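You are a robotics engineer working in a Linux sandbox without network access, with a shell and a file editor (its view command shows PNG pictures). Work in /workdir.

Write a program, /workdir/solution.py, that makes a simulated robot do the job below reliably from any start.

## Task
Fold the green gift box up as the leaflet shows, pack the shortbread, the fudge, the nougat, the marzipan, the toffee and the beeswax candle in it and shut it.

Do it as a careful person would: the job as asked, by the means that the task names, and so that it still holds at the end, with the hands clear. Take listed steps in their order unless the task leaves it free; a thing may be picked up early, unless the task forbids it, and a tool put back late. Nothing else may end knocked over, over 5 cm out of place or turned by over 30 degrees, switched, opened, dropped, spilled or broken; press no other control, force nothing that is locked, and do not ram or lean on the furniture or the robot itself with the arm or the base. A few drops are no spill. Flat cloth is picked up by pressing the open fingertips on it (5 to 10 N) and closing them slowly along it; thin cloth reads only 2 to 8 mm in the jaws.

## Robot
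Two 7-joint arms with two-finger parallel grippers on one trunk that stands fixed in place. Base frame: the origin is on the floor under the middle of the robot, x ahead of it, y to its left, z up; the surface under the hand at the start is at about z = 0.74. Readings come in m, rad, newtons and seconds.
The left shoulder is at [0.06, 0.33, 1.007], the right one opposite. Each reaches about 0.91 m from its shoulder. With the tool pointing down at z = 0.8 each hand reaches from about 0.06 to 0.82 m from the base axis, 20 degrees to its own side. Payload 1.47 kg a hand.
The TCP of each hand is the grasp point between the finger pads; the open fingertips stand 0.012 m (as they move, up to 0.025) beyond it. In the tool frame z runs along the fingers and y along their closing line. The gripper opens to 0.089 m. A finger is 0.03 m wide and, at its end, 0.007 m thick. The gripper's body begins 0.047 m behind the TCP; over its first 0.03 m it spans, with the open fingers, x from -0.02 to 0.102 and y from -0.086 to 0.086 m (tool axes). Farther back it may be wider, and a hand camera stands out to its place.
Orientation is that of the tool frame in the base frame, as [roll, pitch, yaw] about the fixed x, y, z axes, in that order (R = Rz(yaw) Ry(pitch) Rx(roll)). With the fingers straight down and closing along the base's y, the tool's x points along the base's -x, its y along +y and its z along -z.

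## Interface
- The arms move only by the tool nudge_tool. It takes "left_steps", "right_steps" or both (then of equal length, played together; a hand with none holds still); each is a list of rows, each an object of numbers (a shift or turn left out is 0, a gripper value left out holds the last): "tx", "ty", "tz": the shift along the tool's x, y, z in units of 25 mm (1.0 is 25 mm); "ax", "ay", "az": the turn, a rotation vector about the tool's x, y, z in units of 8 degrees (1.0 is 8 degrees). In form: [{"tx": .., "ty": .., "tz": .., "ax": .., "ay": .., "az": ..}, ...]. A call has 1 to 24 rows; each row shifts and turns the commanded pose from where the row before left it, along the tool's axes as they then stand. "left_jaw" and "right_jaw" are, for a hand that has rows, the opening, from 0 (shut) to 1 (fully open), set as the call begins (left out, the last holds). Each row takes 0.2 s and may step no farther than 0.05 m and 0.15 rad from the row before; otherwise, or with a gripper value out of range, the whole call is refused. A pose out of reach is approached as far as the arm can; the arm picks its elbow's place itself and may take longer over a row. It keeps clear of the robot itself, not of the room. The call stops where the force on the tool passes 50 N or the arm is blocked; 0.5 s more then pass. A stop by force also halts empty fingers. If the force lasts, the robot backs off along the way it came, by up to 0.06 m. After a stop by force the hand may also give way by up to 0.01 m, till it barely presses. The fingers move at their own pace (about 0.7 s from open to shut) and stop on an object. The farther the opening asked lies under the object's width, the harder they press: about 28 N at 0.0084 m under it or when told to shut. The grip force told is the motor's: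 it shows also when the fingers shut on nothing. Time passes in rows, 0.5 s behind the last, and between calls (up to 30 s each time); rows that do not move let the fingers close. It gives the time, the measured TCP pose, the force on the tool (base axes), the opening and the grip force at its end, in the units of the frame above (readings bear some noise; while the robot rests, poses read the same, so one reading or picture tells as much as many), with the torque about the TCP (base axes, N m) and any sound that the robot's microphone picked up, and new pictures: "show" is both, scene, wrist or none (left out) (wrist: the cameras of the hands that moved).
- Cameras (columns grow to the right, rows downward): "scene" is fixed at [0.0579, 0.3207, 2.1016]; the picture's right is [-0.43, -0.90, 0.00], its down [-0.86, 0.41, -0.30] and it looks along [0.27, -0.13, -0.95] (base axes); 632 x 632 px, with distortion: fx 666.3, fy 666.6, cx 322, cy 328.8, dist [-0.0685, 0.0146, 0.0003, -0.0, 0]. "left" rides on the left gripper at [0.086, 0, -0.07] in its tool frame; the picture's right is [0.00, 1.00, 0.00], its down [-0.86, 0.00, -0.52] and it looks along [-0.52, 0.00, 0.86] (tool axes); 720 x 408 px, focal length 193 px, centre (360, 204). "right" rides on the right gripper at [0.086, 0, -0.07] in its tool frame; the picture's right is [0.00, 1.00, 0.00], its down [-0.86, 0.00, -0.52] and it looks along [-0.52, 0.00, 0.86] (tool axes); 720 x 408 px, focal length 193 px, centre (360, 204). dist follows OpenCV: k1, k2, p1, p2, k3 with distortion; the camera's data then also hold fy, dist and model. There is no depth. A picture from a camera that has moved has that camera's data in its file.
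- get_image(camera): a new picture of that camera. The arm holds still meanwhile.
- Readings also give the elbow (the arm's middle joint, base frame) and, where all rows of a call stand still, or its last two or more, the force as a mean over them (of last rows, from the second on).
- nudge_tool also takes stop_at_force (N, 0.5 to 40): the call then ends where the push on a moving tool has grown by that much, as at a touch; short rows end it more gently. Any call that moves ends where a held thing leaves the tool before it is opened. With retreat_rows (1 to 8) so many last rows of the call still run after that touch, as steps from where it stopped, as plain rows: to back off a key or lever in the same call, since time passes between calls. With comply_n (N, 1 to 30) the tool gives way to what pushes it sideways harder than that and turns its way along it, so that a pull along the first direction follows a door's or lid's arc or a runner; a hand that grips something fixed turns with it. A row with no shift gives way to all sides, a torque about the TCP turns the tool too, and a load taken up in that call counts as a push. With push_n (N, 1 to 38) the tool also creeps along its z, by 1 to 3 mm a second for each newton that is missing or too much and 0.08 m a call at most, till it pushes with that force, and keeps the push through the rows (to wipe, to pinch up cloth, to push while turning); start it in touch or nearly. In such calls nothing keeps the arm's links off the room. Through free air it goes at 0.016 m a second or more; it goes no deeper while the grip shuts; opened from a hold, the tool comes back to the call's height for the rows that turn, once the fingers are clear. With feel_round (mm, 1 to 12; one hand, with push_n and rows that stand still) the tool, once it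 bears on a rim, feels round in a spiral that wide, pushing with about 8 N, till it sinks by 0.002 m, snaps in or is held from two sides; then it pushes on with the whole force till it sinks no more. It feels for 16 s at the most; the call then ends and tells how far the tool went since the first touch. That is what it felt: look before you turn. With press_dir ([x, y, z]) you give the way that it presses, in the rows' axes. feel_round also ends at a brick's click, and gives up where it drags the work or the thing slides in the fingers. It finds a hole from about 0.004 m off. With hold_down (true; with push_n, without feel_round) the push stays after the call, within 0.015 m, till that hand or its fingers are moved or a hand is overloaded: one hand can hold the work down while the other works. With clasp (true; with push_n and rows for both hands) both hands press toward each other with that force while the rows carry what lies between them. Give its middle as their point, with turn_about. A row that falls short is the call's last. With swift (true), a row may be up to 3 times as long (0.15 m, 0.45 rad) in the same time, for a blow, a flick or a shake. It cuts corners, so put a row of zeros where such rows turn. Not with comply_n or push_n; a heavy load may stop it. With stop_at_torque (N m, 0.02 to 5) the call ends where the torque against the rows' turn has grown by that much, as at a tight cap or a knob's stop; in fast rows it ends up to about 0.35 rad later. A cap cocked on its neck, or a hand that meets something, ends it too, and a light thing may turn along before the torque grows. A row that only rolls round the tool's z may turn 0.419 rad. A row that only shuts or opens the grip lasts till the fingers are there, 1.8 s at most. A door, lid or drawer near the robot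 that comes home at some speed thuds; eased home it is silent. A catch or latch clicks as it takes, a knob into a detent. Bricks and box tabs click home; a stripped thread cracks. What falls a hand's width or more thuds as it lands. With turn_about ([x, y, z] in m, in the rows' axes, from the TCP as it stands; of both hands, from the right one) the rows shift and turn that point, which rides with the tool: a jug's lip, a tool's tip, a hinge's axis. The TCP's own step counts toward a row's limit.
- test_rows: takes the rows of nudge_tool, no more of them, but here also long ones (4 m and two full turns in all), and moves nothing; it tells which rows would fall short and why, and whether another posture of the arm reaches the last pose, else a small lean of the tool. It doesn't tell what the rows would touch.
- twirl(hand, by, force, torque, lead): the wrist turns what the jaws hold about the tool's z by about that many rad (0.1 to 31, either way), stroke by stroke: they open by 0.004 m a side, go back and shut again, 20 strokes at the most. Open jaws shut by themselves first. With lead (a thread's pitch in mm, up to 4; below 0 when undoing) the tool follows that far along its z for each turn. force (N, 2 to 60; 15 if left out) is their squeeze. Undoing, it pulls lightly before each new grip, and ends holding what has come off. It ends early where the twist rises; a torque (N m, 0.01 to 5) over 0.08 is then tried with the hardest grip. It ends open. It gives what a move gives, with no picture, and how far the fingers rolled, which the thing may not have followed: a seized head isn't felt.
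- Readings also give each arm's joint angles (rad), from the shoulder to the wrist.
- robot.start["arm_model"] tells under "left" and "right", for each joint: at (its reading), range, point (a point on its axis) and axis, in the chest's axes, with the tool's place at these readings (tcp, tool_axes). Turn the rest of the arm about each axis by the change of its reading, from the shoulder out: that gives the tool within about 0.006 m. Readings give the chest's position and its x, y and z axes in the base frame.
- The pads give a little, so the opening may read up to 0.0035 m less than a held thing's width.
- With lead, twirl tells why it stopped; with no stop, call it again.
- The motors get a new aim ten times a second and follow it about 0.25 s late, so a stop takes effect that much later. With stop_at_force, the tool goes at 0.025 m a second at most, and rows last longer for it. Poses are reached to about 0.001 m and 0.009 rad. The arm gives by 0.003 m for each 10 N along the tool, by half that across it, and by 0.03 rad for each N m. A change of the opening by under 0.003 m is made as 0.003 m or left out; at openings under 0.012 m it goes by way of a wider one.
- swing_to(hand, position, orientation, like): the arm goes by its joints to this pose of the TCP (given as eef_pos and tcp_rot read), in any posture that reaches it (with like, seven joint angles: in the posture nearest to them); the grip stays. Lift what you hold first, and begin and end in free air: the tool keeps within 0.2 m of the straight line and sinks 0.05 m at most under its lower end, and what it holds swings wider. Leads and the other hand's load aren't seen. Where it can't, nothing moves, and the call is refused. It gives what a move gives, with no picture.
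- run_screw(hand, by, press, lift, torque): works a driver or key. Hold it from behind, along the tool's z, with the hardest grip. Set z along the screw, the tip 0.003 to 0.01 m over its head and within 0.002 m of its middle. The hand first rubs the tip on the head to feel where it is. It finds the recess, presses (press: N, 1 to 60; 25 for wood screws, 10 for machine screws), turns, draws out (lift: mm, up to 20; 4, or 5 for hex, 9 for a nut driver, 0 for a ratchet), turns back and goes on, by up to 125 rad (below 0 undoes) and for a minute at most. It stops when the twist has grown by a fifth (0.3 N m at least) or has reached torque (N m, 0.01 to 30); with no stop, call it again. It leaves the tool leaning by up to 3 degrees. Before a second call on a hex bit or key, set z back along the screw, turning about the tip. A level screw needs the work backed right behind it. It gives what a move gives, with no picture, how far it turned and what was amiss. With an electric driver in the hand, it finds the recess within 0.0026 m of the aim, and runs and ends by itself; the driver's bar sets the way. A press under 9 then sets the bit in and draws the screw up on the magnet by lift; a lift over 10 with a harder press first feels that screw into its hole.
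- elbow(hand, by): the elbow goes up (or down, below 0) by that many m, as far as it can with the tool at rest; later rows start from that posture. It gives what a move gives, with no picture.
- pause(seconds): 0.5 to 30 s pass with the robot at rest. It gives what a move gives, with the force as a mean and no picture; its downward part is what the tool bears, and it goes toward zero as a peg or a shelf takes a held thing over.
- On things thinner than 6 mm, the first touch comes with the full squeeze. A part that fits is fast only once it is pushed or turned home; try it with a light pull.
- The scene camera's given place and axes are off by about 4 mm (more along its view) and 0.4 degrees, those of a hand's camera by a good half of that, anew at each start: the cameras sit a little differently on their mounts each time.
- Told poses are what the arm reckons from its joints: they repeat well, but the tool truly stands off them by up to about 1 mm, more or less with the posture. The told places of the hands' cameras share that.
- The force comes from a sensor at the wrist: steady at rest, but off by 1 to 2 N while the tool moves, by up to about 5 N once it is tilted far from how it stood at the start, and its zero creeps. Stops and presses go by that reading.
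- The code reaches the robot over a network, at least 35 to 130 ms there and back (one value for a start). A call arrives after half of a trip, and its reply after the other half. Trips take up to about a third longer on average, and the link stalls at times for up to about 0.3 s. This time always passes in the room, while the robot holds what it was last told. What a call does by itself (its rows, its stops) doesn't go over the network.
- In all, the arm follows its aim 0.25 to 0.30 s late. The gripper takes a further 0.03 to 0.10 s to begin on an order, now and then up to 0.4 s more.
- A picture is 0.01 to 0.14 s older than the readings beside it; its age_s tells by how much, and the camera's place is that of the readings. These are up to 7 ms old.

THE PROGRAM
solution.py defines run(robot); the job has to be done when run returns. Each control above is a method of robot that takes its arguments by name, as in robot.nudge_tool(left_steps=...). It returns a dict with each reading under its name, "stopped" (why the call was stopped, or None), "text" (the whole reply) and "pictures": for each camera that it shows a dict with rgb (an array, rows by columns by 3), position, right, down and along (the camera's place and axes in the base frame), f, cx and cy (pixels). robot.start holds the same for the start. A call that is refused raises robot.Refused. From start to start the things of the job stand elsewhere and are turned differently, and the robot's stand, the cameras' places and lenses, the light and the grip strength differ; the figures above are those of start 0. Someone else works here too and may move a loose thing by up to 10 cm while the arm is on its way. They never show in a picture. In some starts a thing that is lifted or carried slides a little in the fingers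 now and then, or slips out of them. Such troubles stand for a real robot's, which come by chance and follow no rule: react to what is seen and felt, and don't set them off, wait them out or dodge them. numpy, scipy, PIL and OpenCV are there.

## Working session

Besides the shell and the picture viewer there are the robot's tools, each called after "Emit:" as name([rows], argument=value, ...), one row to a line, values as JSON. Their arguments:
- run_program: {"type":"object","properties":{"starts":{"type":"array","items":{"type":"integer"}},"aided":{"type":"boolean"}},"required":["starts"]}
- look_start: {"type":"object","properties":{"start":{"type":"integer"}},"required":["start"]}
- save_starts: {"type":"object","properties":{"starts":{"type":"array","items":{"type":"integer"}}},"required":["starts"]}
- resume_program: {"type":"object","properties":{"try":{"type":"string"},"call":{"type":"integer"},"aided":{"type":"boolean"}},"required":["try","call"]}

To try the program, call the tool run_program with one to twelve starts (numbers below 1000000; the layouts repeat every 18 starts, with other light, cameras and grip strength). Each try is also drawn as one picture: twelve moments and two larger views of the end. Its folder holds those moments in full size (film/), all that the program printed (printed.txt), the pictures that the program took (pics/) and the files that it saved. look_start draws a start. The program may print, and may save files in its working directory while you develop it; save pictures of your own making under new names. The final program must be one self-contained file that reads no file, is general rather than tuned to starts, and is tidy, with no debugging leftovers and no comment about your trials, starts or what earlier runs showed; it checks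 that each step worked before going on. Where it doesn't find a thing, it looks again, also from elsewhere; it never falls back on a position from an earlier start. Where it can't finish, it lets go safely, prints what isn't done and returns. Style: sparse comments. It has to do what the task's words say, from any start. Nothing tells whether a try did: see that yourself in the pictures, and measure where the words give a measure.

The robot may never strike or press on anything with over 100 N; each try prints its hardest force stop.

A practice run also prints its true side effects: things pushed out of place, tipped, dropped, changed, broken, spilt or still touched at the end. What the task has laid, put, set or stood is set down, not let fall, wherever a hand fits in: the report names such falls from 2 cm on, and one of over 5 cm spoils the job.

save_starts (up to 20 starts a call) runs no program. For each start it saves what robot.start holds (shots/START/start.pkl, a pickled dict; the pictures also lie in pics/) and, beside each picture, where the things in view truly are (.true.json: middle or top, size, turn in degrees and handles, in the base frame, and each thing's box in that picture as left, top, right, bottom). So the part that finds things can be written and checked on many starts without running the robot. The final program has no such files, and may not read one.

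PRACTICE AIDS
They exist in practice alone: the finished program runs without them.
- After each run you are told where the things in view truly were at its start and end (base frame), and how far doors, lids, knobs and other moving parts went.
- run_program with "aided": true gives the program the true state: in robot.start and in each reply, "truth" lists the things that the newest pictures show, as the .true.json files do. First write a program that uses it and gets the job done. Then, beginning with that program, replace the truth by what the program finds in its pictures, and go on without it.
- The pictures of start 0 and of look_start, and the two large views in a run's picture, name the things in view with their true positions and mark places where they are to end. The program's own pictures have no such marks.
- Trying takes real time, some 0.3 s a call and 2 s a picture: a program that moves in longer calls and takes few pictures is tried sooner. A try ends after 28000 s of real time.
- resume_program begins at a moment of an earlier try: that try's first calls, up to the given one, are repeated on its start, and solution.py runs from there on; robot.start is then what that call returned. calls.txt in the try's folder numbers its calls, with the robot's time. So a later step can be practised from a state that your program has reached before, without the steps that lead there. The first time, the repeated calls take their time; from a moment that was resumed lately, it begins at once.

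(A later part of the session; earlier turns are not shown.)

```bash
cd /workdir; wc -l src/*; cat src/e_job.py
```

```text
  154 src/a_kin.py
  345 src/b_eyes.py
  260 src/c_rig.py
  300 src/d_bench.py
  506 src/e_job.py
  101 src/z_dev.py
 1666 total


# A point of the crease, the azimuth in which the flap lies from it, its length, and how far it is folded over.
# The tuck is creased only lightly: its spring is what keeps the lid shut.
FLAPS = {'near side': (V(-HALF_U, -0.005, 0), 180, 0.049, 169), 'far side': (V(HALF_U, 0.005, 0), 0, 0.049, 169),
         'near wing': (V(-0.0925, 0.205, 0), 180, 0.04, 169), 'far wing': (V(0.0925, 0.205, 0), 0, 0.04, 169),
         'inner wall': (V(0, -0.128, 0), 270, 0.05, 140), 'tuck': (V(0, 0.269, 0), 90, 0.041, 100)}
SLOTS = {'shortbread': (-0.052, 0.03), 'fudge': (0.002, 0.033), 'nougat': (0.052, 0.03),
         'marzipan': (0.002, -0.03), 'toffee': (-0.05, -0.031), 'beeswax candle': (0.053, -0.031)}
FRONT, BACK = V(0, -HALF_V, CARD / 2), V(0, HALF_V, CARD / 2)


def flap_turn(out, cam, skew, tilt):
    return rot(az(out), skew) @ ori(cam, tilt, out)


def pad(M, out, w):
    """The lower corner of the pad that lies towards azimuth out."""
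    return V(lowest(M)[0], np.sign(M[:, 1] @ az(out)) * w / 2, tip_ext(w))


class Job(Bench):
    locked = False

    def expect(self, angles):
        for name, angle in angles.items():
            for full in self.box.names:
                if full.endswith(name):
                    self.box[full] = angle

    def until(self, what, step, *args):
        """Repeat a step till it reports that it has worked."""
        note('STEP', what, args[:1])  # DEV
        mishap = None
        for attempt in range(8):
            try:
                self.doing = what
                if mishap:
                    self.back_off()
                    self.see(*self.creases, *['front wall'] * self.locked)
                    if attempt in (2, 5):
                        self.moored.clear()
                if self.locked and self.box['front wall'] < 70:
                    self.locked = False
                    self.check({'wall top': 45, 'inner wall': 69})
                    self.until('locking the front wall again', self.roll)
                self.doing, mishap = what, None
                self.moor()
                if step(*args):
                    return
            except Stopped as why:
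                mishap = why
            note('RETRY', str(mishap)[:40])  # DEV
        raise Failed(mishap or 'repeating it does not help')

    def check(self, angles):
        """Look at the creases in work, which should now stand at about these angles."""
        self.expect(angles)
        self.see(*self.creases)

    def lift_edge(self, h, hinge, out, length, M, rest, force=15, w=0.055):
        """Bear on a flap's cut edge with one pad and take it up along its arc. Returns where its crease was felt."""
        g, o, tip = self.g, az(out), pad(M, out, w)
        inward = lambda a: (M.T @ -radial(out, a)).tolist()

        def arc(goal, rows):
            d = self.at(h, touch) - hinge
            now = np.degrees(np.arctan2(d[2], o @ d))
            load = lambda a: self.axes @ (radial(out, a) * force - radial(out, a + 90) * 4 * np.clip((a - rest) / 15, 0, 1))
            path = [g.loaded(h, self.P(hinge + length * radial(out, a), M, touch), load(a), touch)[0] for a in np.linspace(now, goal, rows + 1)]
            g.move({h: [g.shifted(h, x - path[0]) for x in path[1:]]}, push_n=force, press_dir=inward((now + goal) / 2 - 5))
            self.rep(h, f'a{goal}', touch)  # DEV

        for _ in range(3):
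            touch = tip - V(0, 0, length * np.sin(D(rest)))
            p = hinge + o * (length * np.cos(D(rest)) + 0.004) - 0.0006 * UP
            g.move({h: [self.P(hinge + o * (length + 0.004) + 0.005 * UP, M, tip)]})
            g.tare(h)
            g.move({h: [self.P(p, M, tip), self.P(p - 0.007 * o, M, tip)]}, step=0.003)
            self.rep(h, 'in', touch)  # DEV
            g.move({h: [g.shifted(h, 0.0003 * k * UP) for k in range(1, 4)]}, push_n=force + 1, press_dir=inward(rest))
            self.rep(h, 'in', touch)  # DEV
            if self.force(h) @ o > 0.4 * force:
                hinge = hinge + o * np.clip(o @ (self.at(h, touch) - hinge) - length + 0.002, -0.003, 0.003) * (rest == 0)
                arc(42, 5)
            bears = self.force(h) @ radial(out, 42) > 0.4 * force and self.at(h, touch)[2] > 0.015
            if bears:
                arc(72, 3)
            p, high = self.at(h, tip), length + 0.012
            g.move({h: [self.P(x, M, tip) for x in (p, V(*p[:2], high) + 0.01 * o, hinge + o * (length + 0.004) + high * UP)]}, step=0.015)
            if bears:
                break
            rest = max(rest, 3)
        return hinge

    def over(self, hinge, out, length, cam, skew, tilt, a):
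        """The back of the shut fingers against a flap that stands at angle a."""
        M = flap_turn(out, cam, skew, np.interp(a, (40, 120), (3, tilt)))
        back = V(lowest(M)[0], -np.sign(M[:, 1] @ az(out)) * 0.007, TIP[2])
        return self.P(hinge + CARD / 2 * (UP + radial(out, a - 90)) + 0.675 * length * radial(out, a), M, back)

    def squash(self, hinge, out, length, cam, skew, tilt):
        M = flap_turn(out, cam, skew, min(tilt, 14))
        return [self.P(hinge + CARD / 2 * UP + r * length * radial(out, a) + n * radial(out, a - 90), M, lowest(M))
                for a, r, n in ((135, 0.65, 0.003), (150, 0.78, 0.0015), (160, 0.82, 0.0015), (169, 0.82, 0.0015))]

    def flap(self, name, spots, least):
        """Fold a flap up and well over, as it springs back."""
        g, (hinge, out, length, most) = self.g, FLAPS[name]
        if self.box['back wall'] > 20:
            self.level('back wall')
        far, self.creases = 135 if most > 150 else most, [name] + [name[:-4] + ear for ear in ('front ear', 'back ear') if 'side' in name]
        ways = []
        for skew, tilt, h, cam in product((0, 12, -12, 24, -24), (25, 13), [OTHER[h] for h in spots], (out + 90, out - 90)):
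            M, how = flap_turn(out, cam, skew, 5), (hinge, out, length, cam, skew, tilt)
            edge = hinge + az(out) * (length + 0.004)
            keys = [self.P(p, M, pad(M, out, 0.055)) for p in (edge + 0.06 * UP, edge, hinge + length * radial(out, 85))]
            keys += [self.over(*how, a) for a in (90, far)] + self.squash(*how)[-1:] * (most > 150)
            ways.append(Way(h, 0.055, keys, how[3:], (abs(skew) + 25 - tilt) / 60 + 0.02 * ((az(cam)[1] > 0.5) == (h == R))))
        way = self.arrange(ways, self.stances(spots), 31)
        h, (cam, skew, tilt) = way.hand, way.detail
        if self.box[name] < 25:
            hinge = self.lift_edge(h, hinge, out, length, flap_turn(out, cam, skew, 5), max(0, self.box[name] - 3))
        M, p, how = flap_turn(out, cam, skew, 3), hinge + az(out) * (length + 0.008), (hinge, out, length, cam, skew, tilt)
        g.move({h: [self.P(p + (length + 0.011) * UP, M)] * 2 + [self.P(p + 0.01 * UP, M, V(lowest(M)[0], 0, TIP[2]))]}, jaw={h: 0}, step=0.02)
        g.move({h: [self.over(*how, a) for a in np.linspace(27, far, 8)]}, step=0.012)
        self.rep(h, 'over')  # DEV
        if most > 150:
            g.move({h: self.squash(*how)}, step=0.005)
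            self.rep(h, 'squash', snap=True)  # DEV
        g.wait(2 if most > 150 else 0.5)
        back = [self.over(*how, a) for a in np.linspace(far - 20, 62, 5)]
        g.move({h: back + [raised(back[-1], 0.045)] * 2}, step=0.015)
        self.check({name: 66, 'wall top': 6} if name == 'inner wall' else dict(zip(self.creases, (0.53 * most, -37, -37))))
        return self.box[name] > least

    def ear_pose(self, su, sv, M, a):
        e = V(-su * np.sin(D(a)), sv * np.cos(D(a)), 0)
        n = V(-su * np.cos(D(a)), -sv * np.sin(D(a)), 0)
        stand = CARD / 2 + 0.015 * abs(M[:, 0] @ n) + 0.007 * abs(M[:, 1] @ n) + max(0, -0.022 * M[:, 2] @ n)
        slant = np.interp(a, (-58, -35), (0.004, 0))
        z = np.interp(a, (40, 100), (0.007, 0.019)) + (M @ (TIP - lowest(M)))[2]
        return self.P(V(su * HALF_U, sv * 0.0733, z) + 0.04 * e - (stand + slant) * n, M)

    def ear(self, su, sv):
        """Sweep an ear round; low down, so that the side does not give way instead."""
        end, out = 'far' if su > 0 else 'near', 90 - 90 * su
        name = f"{end} {'back' if sv > 0 else 'front'} ear"
        self.creases = name, end + ' side'
        ways = []
        for (h, own), to in product(((L, 90), (R, 270)), [out + su * sv * t for t in (0, 35, 70, -30)]):
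            for cam, lean in [(own + t, 10) for t in (0, 45, -45, 90, -90)] + [(to + t, 20) for t in (180, 0, 150, 210)]:
                M = ori(cam, lean, to)
                keys = [self.ear_pose(su, sv, M, a) for a in (-58, -20, 20, 60, 110, 163)]
                cost = lean / 200 + 0.05 * (1 - az(cam) @ az(own)) + 0.1 * (1 - az(to) @ az(out + su * sv * 15))
                ways.append(Way(h, 0, [raised(keys[0], 0.06)] + keys + [raised(keys[3], 0.065)], M, cost))
        way = self.arrange(ways, self.stances({L: [(0, 0.05), (0.045, 0.02), (0.04, 0.15)], R: [(0, -0.05), (-0.035, -0.02), (-0.06, -0.115)]}))
        g, h, at = self.g, way.hand, lambda a: self.ear_pose(su, sv, way.detail, a)
        note('ear', su, sv, np.round(split(way.detail)[1]), np.round(np.degrees(split(way.detail)[0])))  # DEV
        g.move({h: [at(-58)]}, step=0.025)
        g.move({h: [at(a) for a in np.linspace(-38, 163, 11)] + [at(163)]}, step=0.018)
        self.rep(h, 'ear')  # DEV
        g.move({h: [at(a) for a in (140, 115, 90, 72)] + [raised(at(72), 0.06)] * 2}, step=0.02)
        self.check({name: 82, end + ' side': self.box[end + ' side'] - 5})
        return self.box[name] > 68

    def front_wall(self):
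        """Take the front wall by its creased inner wall and stand it up."""
        g, box, self.creases = self.g, self.box, ('front wall', 'inner wall')
        first = min(box['front wall'], 60)
        slope = np.clip(first + box['wall top'] + box['inner wall'], 75, 100)

        def grasp(cam, skew, a, r=0.025):
            b = np.interp(a, (first, 91), (slope, 90))
            return self.P(FRONT + 0.0515 * radial(270, a) + r * radial(270, b), flap_turn(270, cam, skew, 90 - b))

        ways = [Way(R, 0.045, [grasp(cam, skew, first, 0.07), grasp(cam, skew, first), grasp(cam, skew, 91)], (cam, skew), abs(skew) / 60)
                for skew in (0, -10, -20, 10) for cam in (0, 180)]
        cam, skew = self.arrange(ways, self.stances({L: [(0, 0.05)]})).detail
        g.move({R: [grasp(cam, skew, first)]}, step=0.02)
        g.grip(R, 0)
        self.rep(R, f'pinch {g.width(R)}')  # DEV
        g.move({R: [grasp(cam, skew, a) for a in np.linspace(first, 91, 8)[1:]]}, step=0.008)
        self.rep(R, 'raised')  # DEV
        g.wait(2)
        M = flap_turn(270, cam, skew, 0)
        g.move({R: [g.cmd[R], self.P(V(0, -0.095, 0.08), M), self.P(V(0, -0.105, 0.115), M)]}, jaw={R: 0.05}, step=0.012)
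        self.check({'front wall': 46, 'wall top': 6, 'inner wall': 30})
        return box['front wall'] > 30

    def roll(self):
        """One finger rolls the inner wall over the front ears and down; the other keeps the front wall upright."""
        if self.box['base'] > 8:
            self.level('base')
        g, box, w, self.creases = self.g, self.box, 0.043, ('front wall', 'inner wall')

        def path(cam, skew):
            turns = [(V(0, v, z), flap_turn(270, cam, skew, tilt)) for v, z, tilt in (
                (-0.145, 0.115, 20), (-0.14, 0.072, 30), (-0.118, 0.072, 35), (-0.092, 0.078, 38), (-0.062, 0.076, 40),
                (-0.0425, 0.065, 34), (-0.0405, 0.052, 25), (-0.046, 0.038, 11), (-0.053, 0.0305, 0))]
            return [self.P(p, M, pad(M, 90, w) * (0, 1, 1)) for p, M in turns]

        ways = [Way(R, w, path(cam, skew), (cam, skew), abs(skew) / 60) for skew in (0, -10, -20, 10) for cam in (0, 180)]
        cam, skew = self.arrange(ways, self.stances({L: [(0, 0.05)]})).detail
        M, way = flap_turn(270, cam, skew, 0), path(cam, skew)
        g.move({R: way[:2]})
        g.move({R: way[2:5]}, step=0.008)
        # The crease yields slowly; till it has, the fingertip gives way instead.
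        for ease in ([], way[7:3:-1], way[7:3:-1]):
            g.move({R: ease + way[5:6]}, step=0.008)
            g.move({R: way[6:]}, step=0.002)
            self.rep(R, 'roll', pad(M, 90, w) * (0, 1, 1), snap=True)  # DEV
            if self.at(R, pad(M, 90, w) * (0, 1, 1))[2] < 0.039:
                break
        for v, z, jaw in ((-0.069, 0.026, 0.03), (-0.0705, 0.022, 0.021), (-0.0725, 0.02, 0.013), (-0.0734, 0.02, 0)):
            self.straddle(V(0, v, z), M, jaw)
        latched = g.width(R) < 0.022 and self.latch(M, ori(cam, 12, 180))
        g.grip(R, 0.04)
        g.move({R: [g.shifted(R, 0.085 * UP)] * 2})
        self.check(dict(zip(('front wall', 'wall top', 'inner wall', 'front ear', 'side'), (90, 82, 98, 90, 89) if latched else (51, 8, 61, 82, 85))))
        self.locked = bool(box['front wall'] > 80 and box['wall top'] + box['inner wall'] > 150)
        return self.locked

    def straddle(self, p, M, jaw):
        self.g.move({R: [self.P(p, M, V(0, 0, tip_ext(jaw)))] * 3}, jaw={R: jaw}, step=0.01)
        self.rep(R, f"w {jaw} {self.g.width(R)} {self.g.last['right_finger_force']}", snap=jaw == 0)  # DEV
        return self.g.last['text'].count('click')

    def latch(self, upright, M):
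        """The right hand squeezes the double wall at its foot again and again while the left bears on its top, till the tabs click."""
        g = self.g
        self.straddle(V(0, -0.069, 0.022), upright, 0.02)
        for v, jaw in ((-0.069, 0.02), (-0.0725, 0), (-0.0725, 0.0125)):
            self.straddle(V(-0.05, v, 0.011), M, jaw)
        self.let_go()
        self.expect({'front wall': 90, 'wall top': 55, 'inner wall': 121, 'front ear': 90, 'side': 88})
        views = self.pictures()
        state = self.eyes.track(self.box.state, views, ())
        self.seen((), views, state)  # DEV
        self.box.state = state
        poses = [self.P(V(0.08, -0.0715, 0.05), N, lowest(N))
                 for N in (ori(to + cam, lean, to) for to, lean, cam in product((10, 30, 55, 80), (25, 33), (0, 60, -60, 90, -90)))]
        pose = self.go([Way(L, 0, [raised(p, 0.03), p], p, 0.01 * i) for i, p in enumerate(poses)], R).detail
        g.move({L: [raised(pose, 0.008)]})
        g.tare(L)
        clicks = 0
        for down, inward in ((0.003, 0.001), (0.008, 0.003), (0.012, 0.005), (0.015, 0.006), (0.018, 0.007), (0.021, 0.008)):
            g.move({L: [(pose[0] + self.axes @ V(0, inward, -down), pose[1])]}, step=0.003)
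            self.rep(L, f'press {down}', lowest(pose[1]))  # DEV
            clicks += g.last['text'].count('click')
            if g.wrench(L)[2] > 31:
                break
        for _ in range(6):
            done = clicks > 1
            clicks += self.straddle(V(-0.05, -0.0715, 0.011), M, 0.016) + self.straddle(V(-0.05, -0.073, 0.011), M, 0)
            self.rep(L, 'L', lowest(pose[1]))  # DEV
            if done:
                break
        self.straddle(V(-0.05, -0.0725, 0.011), M, 0.016)
        borne = g.wrench(L)[2] > 15
        g.move({L: [pose, raised(pose, 0.05)]})
        return clicks > 0 or borne

    def back_wall(self):
        """Crease the back wall by tipping the tray up over it; the tray stays tipped and the lid flat."""
        if self.box['back wall'] > 20:
            self.level('back wall')
        g, box, corner, self.creases = self.g, self.box, V(-0.015, 0, TIP[2]), ('base', 'back wall')
        first = max(0, box['base'] + box['back wall'])
        at = lambda M, a, gap=0: self.P(BACK + (0.1551 + gap) * radial(270, a) + 0.033 * radial(270, a + 90), M, corner)
        turns = [(ori(270, lean, 270), cost) for lean, cost in ((20, 0), (12, 0.2), (28, 0.2))]
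        ways = [Way(R, 0, [raised(at(M, 0, 0.008), 0.05)] + [at(M, a) for a in (0, 30, 60, 93)], M, cost) for M, cost in turns]
        stances = [((0, 0.112, CARD), ori(90 + cam, 33, 90 + off)) for cam, off in ((0, 0), (0, 20), (0, -20), (30, 0), (-30, 0))]
        M, stages = self.arrange(ways, {L: stances}).detail, [first] + [a for a in (15, 40, 65, 93) if a > first]
        g.move({R: [at(M, first, 0.008), at(M, first, 0.002)]}, step=0.02)
        g.move({R: [at(M, first, -0.003)]}, step=0.003)
        for a0, a1 in zip(stages, stages[1:]):
            g.move({R: [g.shifted(R, at(M, a)[0] - at(M, a0)[0]) for a in np.linspace(a0, a1, 6)[1:]]},
                   push_n=8, press_dir=(M.T @ -radial(270, (a0 + a1) / 2)).tolist())
            self.rep(R, f'tip {a1}', corner, snap=a1 == 93)  # DEV
        g.wait(2)
        g.move({R: [at(M, a, -0.001) for a in (80, 65, 50)] + [at(M, 45, 0.02)] + [raised(at(M, 45, 0.02), 0.04)] * 2}, step=0.02)
        self.check({'base': 38, 'back wall': 0})
        return box['base'] > 25

    def level(self, half):
        """Press the lid or the tray on to the table, so that the other rises. The tray is pressed on its double wall, which seats that."""
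        g, self.creases, tray = self.g, ('base', 'back wall'), half == 'base'
        h, out, far, high, force = (R, 270, 0.1503, 0.0494, 36) if tray else (L, 90, 0.125, 0.0015, 5)
        self.withdraw(OTHER[h])
        at = lambda M, a, gap=0: self.P(BACK + far * radial(out, a) + (high + gap) * radial(out, a + 90), M)
        turns = [(ori(out + cam, lean, out), lean / 30 + abs(cam) / 900) for lean in (0, 8, 16) for cam in (0, -45, 45)]
        tipped, bend = self.box[half], self.box['base'] + self.box['back wall']
        M = self.go([Way(h, 0, [at(M, tipped, 0.03), at(M, tipped * (not tray))], M, cost) for M, cost in turns]).detail
        self.confirm()
        g.move({h: [at(M, a, 0.005) for a in np.linspace(tipped, 0, 5)]}, step=0.012)
        g.move({h: [at(M, 0), g.loaded(h, at(M, 0, -0.001), force * UP, TIP)]}, step=0.004)
        self.rep(h, 'ridge', snap=True)  # DEV
        g.move({h: [at(M, 0)] + [at(M, 0, 0.06)] * 2})
        self.check({'base': bend * (not tray), 'back wall': bend * tray})
        return self.box[half] < 8 and self.box['front wall'] > 80

    def grasps(self, name, views, bumps):
        """Ways to take a thing from where it lies to its slot. Where no view shows the table through it, space may be taken up."""
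        g, thing, slot, ways = self.g, self.things[name], self.slot(name), []
        solid = np.vstack([self.box.outline()] + [t.outline() for other, t in self.things.items() if other != name])
        solid = np.vstack([solid - dz * UP for dz in (0, 0.02, 0.04)])
        solid = solid[solid[:, 2] > TABLE + 0.006]
        around = thing.middle + np.mgrid[-0.12:0.121:0.008, -0.12:0.121:0.008, 0.012:0.11:0.012].reshape(3, 1, -1).T
        unseen = around[~np.any([view.clear(around) for view in views], 0) & (thing.beside(around) > 0.008)]
        for turn, shift in product(range(0, 360, 30 if thing.round else 90), V(0, 1, -1) * (0.005 if thing.round else 0.01)):
            lengthwise, cam = turn % 180 == 90 and not thing.round, thing.yaw + turn
            size = thing.size[0 if lengthwise else 1]
            for lean, to in ((0, 0), (12, cam), (12, cam + 180), (20, cam + 180), (10, cam + 90), (10, cam - 90)):
                def over(target, way):
                    M = ori(way, lean, to + way - cam)
                    return target.middle + shift * az(way) + (0.007 + 0.0002 * lean) * UP - M @ V(0, 0, tip_ext(size)), M

                pick = over(thing, cam)
                gap = beside_gripper(pick, size, solid).min()
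                w = size + np.clip(gap, 0.007, 0.018)
                cost = (0.1 * lengthwise + 12 * abs(shift) + lean / 100 + abs(pick[1][2, 1]) + (max(0, 0.011 - gap) / 0.009) ** 2
                        + 0.12 * np.sqrt((beside_gripper(pick, w, unseen) < 0.003).sum()) + sum(0.5 * (pick[1][:, 1] @ y) ** 6 for y in bumps))
                for end in slot.yaw + V(180, 0) + 90 * lengthwise:
                    place = over(slot, end)
                    tight = 60 * max(0, 0.004 - beside_gripper(place, size, solid).min())
                    ways += [Way(h, w, [raised(pick, 0.065), pick], (size, place), cost + tight + extra - 0.04 * az(own) @ (az(cam) + az(end)))
                             for h, own, extra in ((R, 270, 0.08), (L, 90, 0.33))]
        rated = []
        for way in sorted(ways, key=lambda w: w.cost):
            if len(rated) == 40:
                break
            score = g.glance(way.hand, way.keys, way.jaw)[0] > 0.1 and g.glance(way.hand, [raised(way.detail[1], 0.062), way.detail[1]], way.jaw)[0]
            if score > 0.15:
                rated.append(way._replace(cost=way.cost + 1 - score))
        return rated

    def slot(self, name):
        return self.things[name]._replace(middle=self.centre + self.axes @ V(*SLOTS[name], CARD), yaw=self.box.state[2] + 90)

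    def spot(self, name, views, expected, gap):
        """Look closely at a thing; tells whether it lies as expected."""
        thing = self.eyes.find(name, views, expected.middle, 0.025)
        self.spotted(name, views, thing)  # DEV
        if thing.score > 0.42:
            self.things[name] = thing
        return thing.score > 0.42 and thing.near(expected, gap)

    def seek(self, name):
        """Look down on where a thing was last, and if need be all over the table. Returns the views."""
        places, views = [self.centre + V(x, y, 0) for x, y in ((0, -0.25), (0, 0), (0.08, -0.4), (-0.1, -0.3))], []
        last = self.things.get(name)
        for place in [last.middle] + places if last else places:
            for shift in (V(0, -0.03, 0), V(0.11, 0.05, 0)):
                self.look_down(R, place + shift, 0.19, -75)
                views += self.pictures([R])
            self.things.pop(name, None)
            self.find_things([other for other in THINGS if not self.packed(other)], views[-2:])
            if last and name not in self.things:
                self.spot(name, views[-2:], last, 0)
            if name in self.things:
                return views
        raise Stopped(f'the {name} is not found')

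    def pack(self, name, bumps):
        g, self.creases = self.g, ['back wall']
        views = self.seek(name)
        if self.things[name].near(self.slot(name), 0.012):
            return True
        self.take_stock()
        planned, box = self.things[name], self.box.state[:3].copy()
        way = self.go(self.grasps(name, views, bumps))
        h, (size, place), (p, M) = way.hand, way.detail, way.keys[1]
        for height, step in ((0.028, 0.02), (0, 0.005)):
            if not self.spot(name, self.pictures([h]), planned, 0.012):
                return False
            thing = self.things[name]
            turn = rot(UP, (thing.yaw - planned.yaw + 90) % 180 - 90)
            pose = raised((thing.middle + turn @ (p - planned.middle), turn @ M), height + CARD * self.packed(name))
            if g.move({h: [pose] * 2}, step=step, stop_at_force=8):
                bumps.append(M[:, 1])
                return False
        for w in np.arange(size - 0.005, 0.01, -0.005)[:4]:
            g.grip(h, w)
            self.rep(h, f"grip {size} {g.width(h)} {g.last[h + '_finger_force']}")  # DEV
            if self.holds(h, 7):
                break
        else:
            raise Stopped('the fingers shut on nothing')
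        g.carrying, size = h, g.width(h)
        del self.things[name]
        carried = (not g.move({h: [g.shifted(h, 0.065 * UP)]}, step=0.02) and self.holds(h)
                   and self.go([Way(h, g.jaw[h], [raised(place, 0.062), place], None, 0)]) and self.holds(h) and self.set_down(h, place, box))
        g.carrying = None
        g.grip(h, size + 0.009)
        p, M = g.cmd[h]
        g.move({h: [(V(*p[:2], TABLE + 0.11), M)] * 2}, step=0.02)
        self.things[name] = thing._replace(middle=V(*p[:2], TABLE))
        return carried and self.spot(name, self.pictures([h]), self.slot(name), 0.012)

    def set_down(self, h, place, box):
        g = self.g
        self.see()
        turn = rot(UP, self.box.state[2] - box[2])
        place = self.centre + turn @ (place[0] - V(*box[:2], TABLE)), turn @ place[1]
        if g.move({h: [raised(place, 0.062), raised(place, 0.028)]}, step=0.02):
            return False
        g.move({h: [raised(place, 0.008), raised(place, 0.004), raised(place, 0.002), place]}, step=0.004, stop_at_force=5)
        self.rep(h, f"set {g.width(h)} {g.last[h + '_finger_force']}")  # DEV
        return self.holds(h)

    def shut(self):
        """The left hand swings the lid over and cradles it while the right leads the tuck in behind the front wall."""
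        g, w, self.creases = self.g, 0.085, ('back wall', 'lid', 'tuck')
        if self.closed():
            return True
        now = self.box['back wall'], min(self.box['lid'], 55)

        def behind(N, wall, lid, along, gap=0):
            p = BACK + 0.0483 * radial(90, wall) + along * radial(90, wall + lid) + (CARD / 2 + gap) * radial(90, wall + lid - 90)
            return self.P(p, N, V(0, -np.sign(N[1, 1]) * (w / 2 + 0.005), tip_ext(w)))

        def cradle(N, z, v=0.079):
            return self.P(V(0, v, z), N, V(0, np.sign(N[1, 1]) * w / 2, tip_ext(w)))

        def swing(N):
            stages = ((45, 1, 0.13, 0.012), (60, 4, 0.125, 0.004), (75, 8, 0.12), (90, 12, 0.11), (90, 25, 0.1), (90, 42, 0.09), (90, 55, 0.085))
            approach = [(*now, np.interp(sum(now), (60, 145), (along, 0.085)), gap) for along, gap in ((0.19, 0.05), (0.13, 0.03), (0.13, 0.025))]
            return [behind(N, *a) for a in approach + [s for s in stages if sum(s[:2]) > sum(now)]]

        ways = [Way(L, w, [raised(swing(N)[0], 0.05)] + swing(N) + [cradle(N, 0.024)], N, 0) for N in (ori(0, 30, 90), ori(180, 30, 90))]
        N = self.arrange(ways, {R: [((0, -0.0974, 0.04), ori(270, 30, 270))]}, 11).detail
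        g.move({L: swing(N)[:2]}, step=0.02)
        g.move({L: swing(N)[2:]}, step=0.012)
        self.rep(L, 'pushed', snap=True)  # DEV
        g.move({L: [cradle(N, 0.052, 0.083), cradle(N, 0.041)]}, step=0.005)
        self.rep(L, 'cradle', snap=True)  # DEV
        at = lambda v, z: self.P(V(0, v, z), ori(270, 8, 270), V(-0.015, 0, TIP[2]))
        (p, M), self.held = g.pose(R), None
        g.move({R: [(p + self.axes @ d, M) for d in (V(0, 0, 0), V(0, -0.004, 0.002), V(0, -0.025, 0.005))] + [at(-0.105, 0.085)]}, step=0.008)
        self.rep(R, 'outside', snap=True)  # DEV
        g.move({R: [at(-0.092, 0.083), at(-0.083, 0.068), at(-0.075, 0.06), at(-0.0625, 0.056)]}, step=0.005)
        self.rep(R, 'tucked', snap=True)  # DEV
        g.move({L: [cradle(N, 0.024)]}, step=0.004)
        self.rep(L, 'down', snap=True)  # DEV
        g.move({R: [at(-0.085, 0.056), at(-0.085, 0.095), at(-0.045, 0.095), at(-0.045, 0.075)]}, step=0.01)
        self.expect({'back wall': 88, 'lid': 91, 'tuck': 87, 'back ear': 90})
        g.move({R: [at(-0.045, 0.048)]}, step=0.002)
        self.rep(R, 'home', snap=True)  # DEV
        g.move({L: [g.shifted(L, self.axes @ V(0, 0.02, 0.07))]}, step=0.015)
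        g.move({R: [g.shifted(R, self.axes @ V(0, -0.04, 0.07))]}, step=0.015)
        g.wait(3)
        self.see(*self.creases)
        return self.closed()

    def closed(self):
        return self.box['back wall'] + self.box['lid'] > 176

    def fold(self):
        base = {L: [(0.045, 0.02), (0, 0.05)], R: [(-0.035, -0.02), (0, -0.05)]}
        lid = {L: [(0, 0.2), (0.03, 0.2), (0.04, 0.24)], R: [(0, 0.17), (-0.03, 0.17), (0.03, 0.17)]}
        self.until('folding the near side', self.flap, 'near side', base, 78)
        self.until('folding the far side', self.flap, 'far side', base, 78)
        for su, sv in ((1, 1), (-1, 1), (-1, -1), (1, -1)):
            self.until('folding an ear', self.ear, su, sv)
        self.until('creasing the inner wall', self.flap, 'inner wall', {L: [(0, 0.05)]}, 45)
        self.until('raising the front wall', self.front_wall)
        self.until('locking the front wall', self.roll)
        self.until('seating the front wall', self.level, 'base')
        self.until('creasing the back wall', self.back_wall)
        for name, least in (('far wing', 84), ('near wing', 84), ('tuck', 30)):
            self.until(f'folding the {name}', self.flap, name, lid, least)
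        self.until('setting the tray down', self.level, 'base')

    def fill(self):
        missing = list(THINGS)
        for _ in range(3):
            for name in missing:
                self.until(f'packing the {name}', self.pack, name, [])
            self.look_down(R, self.centre + self.axes @ V(0, 0.06, 0), 0.17)
            views = self.pictures([R])
            missing = [name for name in THINGS if not self.spot(name, views, self.slot(name), 0.018)]
            if not missing:
                return
        raise Failed('not seen in the box: ' + ', '.join(missing))

    def withdraw(self, *hands):
        self.let_go()
        for h in hands:
            self.go([Way(h, self.g.jaw[h], [self.g.park(h)], None, 0)])


def run(robot):
    job = Job(robot)
    try:
        job.survey()
        job.fold()
        job.fill()
        job.until('shutting the lid', job.shut)
        job.withdraw(L, R)
        note('DONE')  # DEV
    except (Failed, robot.Refused) as why:
        note('FAILED', why)  # DEV
        print(f'Not done: {job.doing} and all that follows ({why}).')
        with suppress(Failed, robot.Refused):
            job.back_off()
```

```bash
cd /workdir; cat src/d_bench.py
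```

```text
Way = namedtuple('Way', 'hand jaw keys detail cost')
# To slide the box: where a wall is pinched, the azimuth along that wall, and the x, y and yaw that suit both arms best.
MOORINGS = {'front wall': (V(0, -0.0735, 0.028), 0, V(0.47, 0.02, 8)), 'near side': (V(-HALF_U, 0, 0.028), 270, V(0.47, 0.14, 8))}


class Bench:
    """Keeps track of the box and the things, and brings the hands to their work."""

    def __init__(self, robot):
        self.robot, self.g, self.eyes = robot, Hands(robot), Eyes(robot.start)
        self.box, self.things, self.held, self.last_seen = self.eyes.box, {}, None, None
        self.doing, self.creases = 'finding the box', ['near side']
        self.moored = {}

    @property
    def centre(self):
        return V(*self.box.state[:2], TABLE)

    @property
    def axes(self):
        return rot(UP, self.box.state[2])

    def P(self, p, M, point=TIP):
        """The TCP pose that puts a point of the tool at p; p and M are in the box's frame."""
        M = self.axes @ M
        return self.centre + self.axes @ np.asarray(p, float) - M @ point, M

    def local(self, p):
        return (p - self.centre) @ self.axes

    def at(self, h, point=TIP):
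        p, M = self.g.pose(h)
        return self.local(p + M @ point)

    def force(self, h):
        return self.g.wrench(h)[:3] @ self.axes

    def pictures(self, hands=(L, R)):
        return [view for h in hands for view in self.eyes.views(self.robot.get_image(camera=h))]

    def take_stock(self):
        """Tell the planner what stands on the table."""
        rim, things = self.box.outline(), [t.middle for t in self.things.values()]
        high = np.r_[0, np.flatnonzero(rim[:, 2] > TABLE + 0.01)[::2]]
        points = np.vstack([rim[high]] + things)
        self.g.obstacles = points, points, np.repeat((0.002, 0.028), (len(high), len(things)))
        self.g.yielding = np.r_[self.box.hangs_on(self.creases[0])[high], np.zeros(len(things))]
        for h in (L, R):
            self.g.straighten(h)

    def go(self, ways, stay=None):
        """Choose the best of some ways to do a thing and take the hand to its first pose."""
        g, best = self.g, (-9, None, None, 0)
        self.take_stock()
        hopes = [(g.glance(way.hand, way.keys, way.jaw)[0], way) for way in ways]
        for hope, way in sorted(((s - way.cost, way) for s, way in hopes if s > 0.1), key=lambda x: -x[0])[:25]:
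            if hope < best[0] + 0.1:
                break
            score, moves, state = g.plan([(way.hand, way.keys[0], way.jaw)], stay=stay)
            if score > 0:
                score = min(score, g.rate(way.hand, way.keys, way.jaw, state)[0])
            if score > 0.1 and score - way.cost > best[0]:
                best = score - way.cost, way, moves, score
        if best[1] is None:
            raise Stopped('there is no free way for a hand')
        note(f'arrange {best[1].hand} score {best[3]:.2f} cost {best[1].cost:.2f} 0 moves {len(best[2])} {np.round(split(self.axes.T @ best[1].keys[0][1])[1])}')  # DEV
        return best[1] if g.travel(best[2]) else None

    def look_down(self, h, place, height, turn=0):
        """Take a hand to where its camera overlooks a place."""
        cams = [(90 if h == L else 270) + turn + t for t in (0, 30, -30, 60, -60)]
        shifts = [V(x, y, 0) for x in (0, 0.06, -0.06, -0.12) for y in (0, 0.08, -0.08)]
        self.go([Way(h, WMAX, [(V(*place[:2], TABLE + height) + 0.04 * az(cam) + d, ori(cam))], None, 0.04 * i + 3 * np.linalg.norm(d))
                 for i, cam in enumerate(cams) for d in shifts])

    def survey(self):
        """Find the blank, learn how the hand cameras sit, and map the table around it."""
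        g, eyes, box = self.g, self.eyes, self.box
        first, waiting = eyes.views(self.robot.start), [L, R]
        g.move({h: [(np.maximum(p, V(-9, -9, 1.07)), M)] for h, (p, M) in g.cmd.items()})
        for h, y in ((L, 0.32), (R, -0.22), (L, 0.36), (R, -0.26)):
            if h in waiting and g.swing(h, (V(0.46, y, 1.07), ori(90 if h == L else 285))):
                waiting.remove(h)
        if waiting:
            raise Failed('the arms cannot take up their posture')
        views = self.pictures()
        box.state[:3] = 0.47, 0.17, 0
        box.state = eyes.fit(eyes.search(views + first, 0.27, 60), views, box.spread(0))
        self.find_things(THINGS, views[1:])
        g.fence = eyes.back_line(views + first, self.things)
        # The leaflet behind the blank leans well back; what stands beside it may be nearly upright.
        g.slopes = np.interp(g.fence[:, 1] - (self.centre + self.axes @ V(0, 0.066, 0))[1], (-0.13, -0.11), (0.14, 0.5))
        for _ in range(3):
            views = []
            for turn, height in ((45, 0.2), (-35, 0.16)):
                self.look_down(L, self.centre + self.axes @ V(0, 0.13, 0), height, turn)
                self.look_down(R, self.centre + self.axes @ V(0, -0.09, 0), height, -turn)
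                views += self.pictures()
                self.find_things(THINGS.keys() - self.things.keys(), views[-1:])
            box.state = eyes.fit(eyes.search(views[2:], 0.15, 30), views, box.spread(0), calibrate=True)
            self.last_seen = box.state.copy()
            self.seen('survey', views)  # DEV
            if all(eyes.fits(box.state, [view]) for view in views):
                return
        raise Failed('the flat box is not found')

    def find_things(self, names, views):
        for name in names:
            thing = self.eyes.find(name, views, self.centre - V(0, 0.24, 0), 0.36)
            self.spotted(name, views, thing)  # DEV
            if thing.score > 0.6:
                self.things[name] = thing

    def update(self, state):
        """Take the box to be in a new state; what is packed goes with it."""
        turn, inside = state[2] - self.box.state[2], {name: self.local(t.middle) for name, t in self.things.items() if self.packed(name)}
        self.box.state = state
        for name, p in inside.items():
            self.things[name] = self.things[name]._replace(middle=self.centre + self.axes @ p, yaw=self.things[name].yaw + turn)

    def see(self, *folded):
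        """Look where the box is and how its creases stand; those named may be at any angle. Tells whether it has moved."""
        eyes, box = self.eyes, self.box
        for turn in (0, 40, -40, 80):
            views = self.pictures()
            state = eyes.track(box.state, views, folded)
            if not eyes.fits(state, views, 3.5):
                rocked, halves = box.state.copy(), [box.slot('base'), box.slot('back wall')]
                rocked[halves] = rocked[halves[::-1]]
                guesses = eyes.search(views, 0.14, 35), rocked, self.last_seen, np.r_[state[:3], self.last_seen[3:]]
                state = max([state] + [eyes.track(guess, views, folded) for guess in guesses], key=lambda s: eyes.score(s, views) + 8 * (s is state))
            self.seen(folded, views, state)  # DEV
            if eyes.fits(state, views):
                moved = (np.abs(state - box.state)[:3] > (0.012, 0.012, 4)).any()
                self.update(state)
                self.last_seen = state.copy()
                if moved:
                    self.let_go()
                return moved
            self.let_go()
            for h, v in ((L, 0.13), (R, -0.1)):
                if h != self.g.carrying:
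                    self.look_down(h, self.centre + V(0, v, 0), 0.24, turn)
        raise Failed('the box is not recognised')

    def stance(self, spot, M):
        pose = self.P(spot, M, lowest(M))
        return [raised(pose, 0.06), pose]

    def stances(self, spots):
        turns = ((0, 0), (0, -35), (0, 35), (60, -35), (-60, 35), (60, 0), (-60, 0), (90, -70), (-90, 70))
        return {h: [((*spot, CARD), ori(to + cam, lean, to + off)) for lean in (25, 33) for cam, off in turns for spot in spots[h]]
                for h, to in ((L, 90), (R, 270)) if h in spots}

    def pair(self, ways, stances):
        """The best pair of a way to work and a stance for the other hand, with the moves that lead there."""
        g, rated, pairs = self.g, {}, []
        self.take_stock()
        for h in {OTHER[way.hand] for way in ways}:
            options = [(s, 0.15 + 0.002 * i) for i, s in enumerate(stances[h])]
            if self.held and self.held[0] == h and any(self.held[1] == s[0] for s in stances[h]):
                options.append((self.held[1:], 0))
            rated[h] = [(s, cost) + g.glance(h, self.stance(*s)[1:], 0) for s, cost in options]
        for way in ways:
            score, body = g.glance(way.hand, way.keys, way.jaw, folding=True)
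            mine = [(min(score, steady, segment_gaps(body, other).min() / 0.025), cost, s)
                    for s, cost, steady, other in rated[OTHER[way.hand]] if min(score, steady) > 0.1]
            pairs += sorted(((hope - cost - way.cost, cost, way, s) for hope, cost, s in mine if hope > 0), key=lambda x: -x[0])[:5]
        best = -9, None
        for hope, cost, way, s in sorted(pairs, key=lambda x: -x[0])[:30]:
            if hope < best[0] + 0.1:
                break
            holder, stance = OTHER[way.hand], self.stance(*s)
            work = [(holder, stance, 0)] * (cost > 0) + [(way.hand, way.keys, way.jaw)]
            score, moves, state = g.plan([(h, poses[0], w) for h, poses, w in work],
                                         self.held[0] if cost and self.held else None, None if cost else holder)
            for h, poses, w in work:
                if score > 0:
                    more, state = g.rate(h, poses, w, state, folding=h != holder)
                    score = min(score, more)
            if score > 0.15 and score - cost - way.cost > best[0]:
                best = score - cost - way.cost, way, s, cost > 0, moves
                kept = score, cost  # DEV
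        if best[1] is None:
            raise Stopped('the arms cannot reach this fold')
        note(f'arrange {best[1].hand} score {kept[0]:.2f} cost {best[1].cost:.2f} {kept[1]:.2f} moves {len(best[4])} hold {best[2][0]} {np.round(split(best[2][1])[1])} {np.round(np.degrees(split(best[2][1])[0]))}')  # DEV
        return best[1:]

    def arrange(self, ways, stances, force=23):
        """Take one hand to its work and hold the box down with the other."""
        way, stance, anew, moves = self.pair(ways, stances)
        if anew:
            self.let_go()
        self.g.travel(moves)
        self.confirm()
        self.hold(OTHER[way.hand], *stance, force)
        if anew:
            self.confirm()
        return way

    def confirm(self):
        if self.see():
            raise Stopped('the box has moved')

    def hold(self, h, spot, M, force):
        g, pose = self.g, self.stance(spot, M)[1]
        # An arm that gives by much more than this counts as blocked.
        force = min(force, 0.033 / np.linalg.norm(g.loaded(h, pose, UP, lowest(M))[0] - pose[0]))
        if not self.held:
            g.move({h: [raised(pose, 0.04), raised(pose, 0.006)]})
            g.tare(h)
            g.move({h: [pose, g.loaded(h, pose, force * UP, lowest(M))]}, step=0.005)
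        self.held = h, spot, M
        for _ in range(3):
            self.rep(h, 'hold', lowest(M))  # DEV
            lack = force - g.wrench(h)[2]
            if abs(lack) < 4:
                return
            g.move({h: [g.loaded(h, g.cmd[h], lack * UP, lowest(M))]}, step=0.005)
        raise Stopped('the box cannot be held down')

    def let_go(self):
        if self.held:
            h, self.held = self.held[0], None
            pose = self.g.pose(h)
            self.g.move({h: [pose, raised(pose, 0.004), raised(pose, 0.06)]})

    def holds(self, h, force=2.5):
        return self.g.last[h + '_finger_force'] > force and self.g.width(h) > 0.012

    def back_off(self):
        """Set down what is carried, open the fingers and lift both hands off the work."""
        g, h = self.g, self.g.carrying
        if h and self.holds(h):
            g.move({h: [g.shifted(h, (0.007 - self.at(h)[2]) * UP)]}, step=0.01, stop_at_force=5)
        g.carrying = self.held = None
        for h in (R, L):
            pose, w = g.pose(h), g.width(h)
            p, M = raised(pose, np.clip(0.13 - self.at(h)[2], 0.01, 0.1))
            g.move({h: [pose] * 3 + [(p, M), (0.9 * p + 0.1 * g.park(h)[0], M)]}, step=0.015, jaw={h: min(WMAX, w + 0.015 * (w > 0.002))})

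    def berth(self, wish):
        """The place (x, y, yaw) nearest to wish that the box can be slid to with room to work around it."""
        start, rim = self.box.state[:3], self.local(self.box.outline()[::2])

        def gaps(place):
            P = rim @ rot(UP, place[2]).T + V(*place[:2], TABLE)
            things = [t.beside(P).min() for name, t in self.things.items() if not self.packed(name)]
            return V(min(things, default=1), (self.g.back(P[:, 1]) - P[:, 0]).min())

        def cost(place):
            lack = np.maximum(0, (0.024, 0.05) - gaps(place)) / 0.012
            return (((place - wish) / (0.1, 0.1, 15)) ** 2).sum() + lack @ lack + np.abs(place - start) @ (4, 4, 0.02)

        depth, least = max(0.262, self.g.back(start[1]) - start[0]), np.minimum(gaps(start) - 0.001, 0.006)
        places = [start + (x, y, yaw) for x in np.linspace(-0.08, 0.08, 17) for y in np.linspace(-0.135, 0.06, 14) for yaw in range(-24, 25, 4)]
        for place in sorted((p for p in places if self.g.back(start[1]) - p[0] <= depth + 1e-6), key=cost):
            if all((gaps(start + t * (place - start)) >= least).all() for t in (0.2, 0.4, 0.6, 0.8, 1)):
                return place

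    def packed(self, name):
        return name in self.things and (np.abs(self.local(self.things[name].middle)[:2]) < (0.08, 0.055)).all()

    def moor(self):
        """Bring the box to a good place to work at, unless it still lies where it was last brought to."""
        box = self.box
        wall = next((name for name in MOORINGS if box[name] > 74 and box['base'] + box['lid'] < 12), None)
        if wall and (np.abs(box.state[:3] - self.moored.get(wall, np.inf)) > (0.03, 0.04, 10)).any():
            try:
                self.slide(*MOORINGS[wall])
            finally:
                self.moored = {wall: box.state[:3].copy()}

    def slide(self, p, along, wish):
        """Pinch an upright wall at p and slide the box over the table towards the place wished for."""
        g, shift = self.g, self.berth(wish) - self.box.state[:3]
        note('berth', self.box.state[:3], shift)  # DEV
        if (np.abs(shift) < (0.008, 0.02, 5)).all():
            return

        def poses(M, part):
            turns = [(t * V(*shift[:2], 0), rot(UP, t * shift[2])) for t in np.linspace(0, part, 5)]
            return [self.P(d @ self.axes + turn @ p, turn @ M) for d, turn in turns]

        self.let_go()
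        turns = [(ori(cam, lean, to), lean / 100) for cam in (along, along + 180) for lean, to in ((0, 0), (12, along), (12, along + 180))]
        way = self.go([Way(h, 0.04, [raised(poses(M, part)[0], 0.045)] + poses(M, part), (M, part), cost + 0.8 * (1 - part) + 0.1 * (h == L))
                       for h in (L, R) for M, cost in turns for part in (1, 0.5)])
        self.confirm()
        h, path = way.hand, poses(*way.detail)
        g.move({h: [raised(path[0], 0.035), path[0]]}, step=0.02)
        g.grip(h, 0)
        self.rep(h, 'pinch')  # DEV
        g.move({h: path[1:]}, step=0.012)
        g.grip(h, 0.04)
        g.move({h: [raised(path[-1], 0.06)]})
        self.update(np.r_[self.box.state[:3] + way.detail[1] * shift, self.box.state[3:]])
        self.confirm()
```

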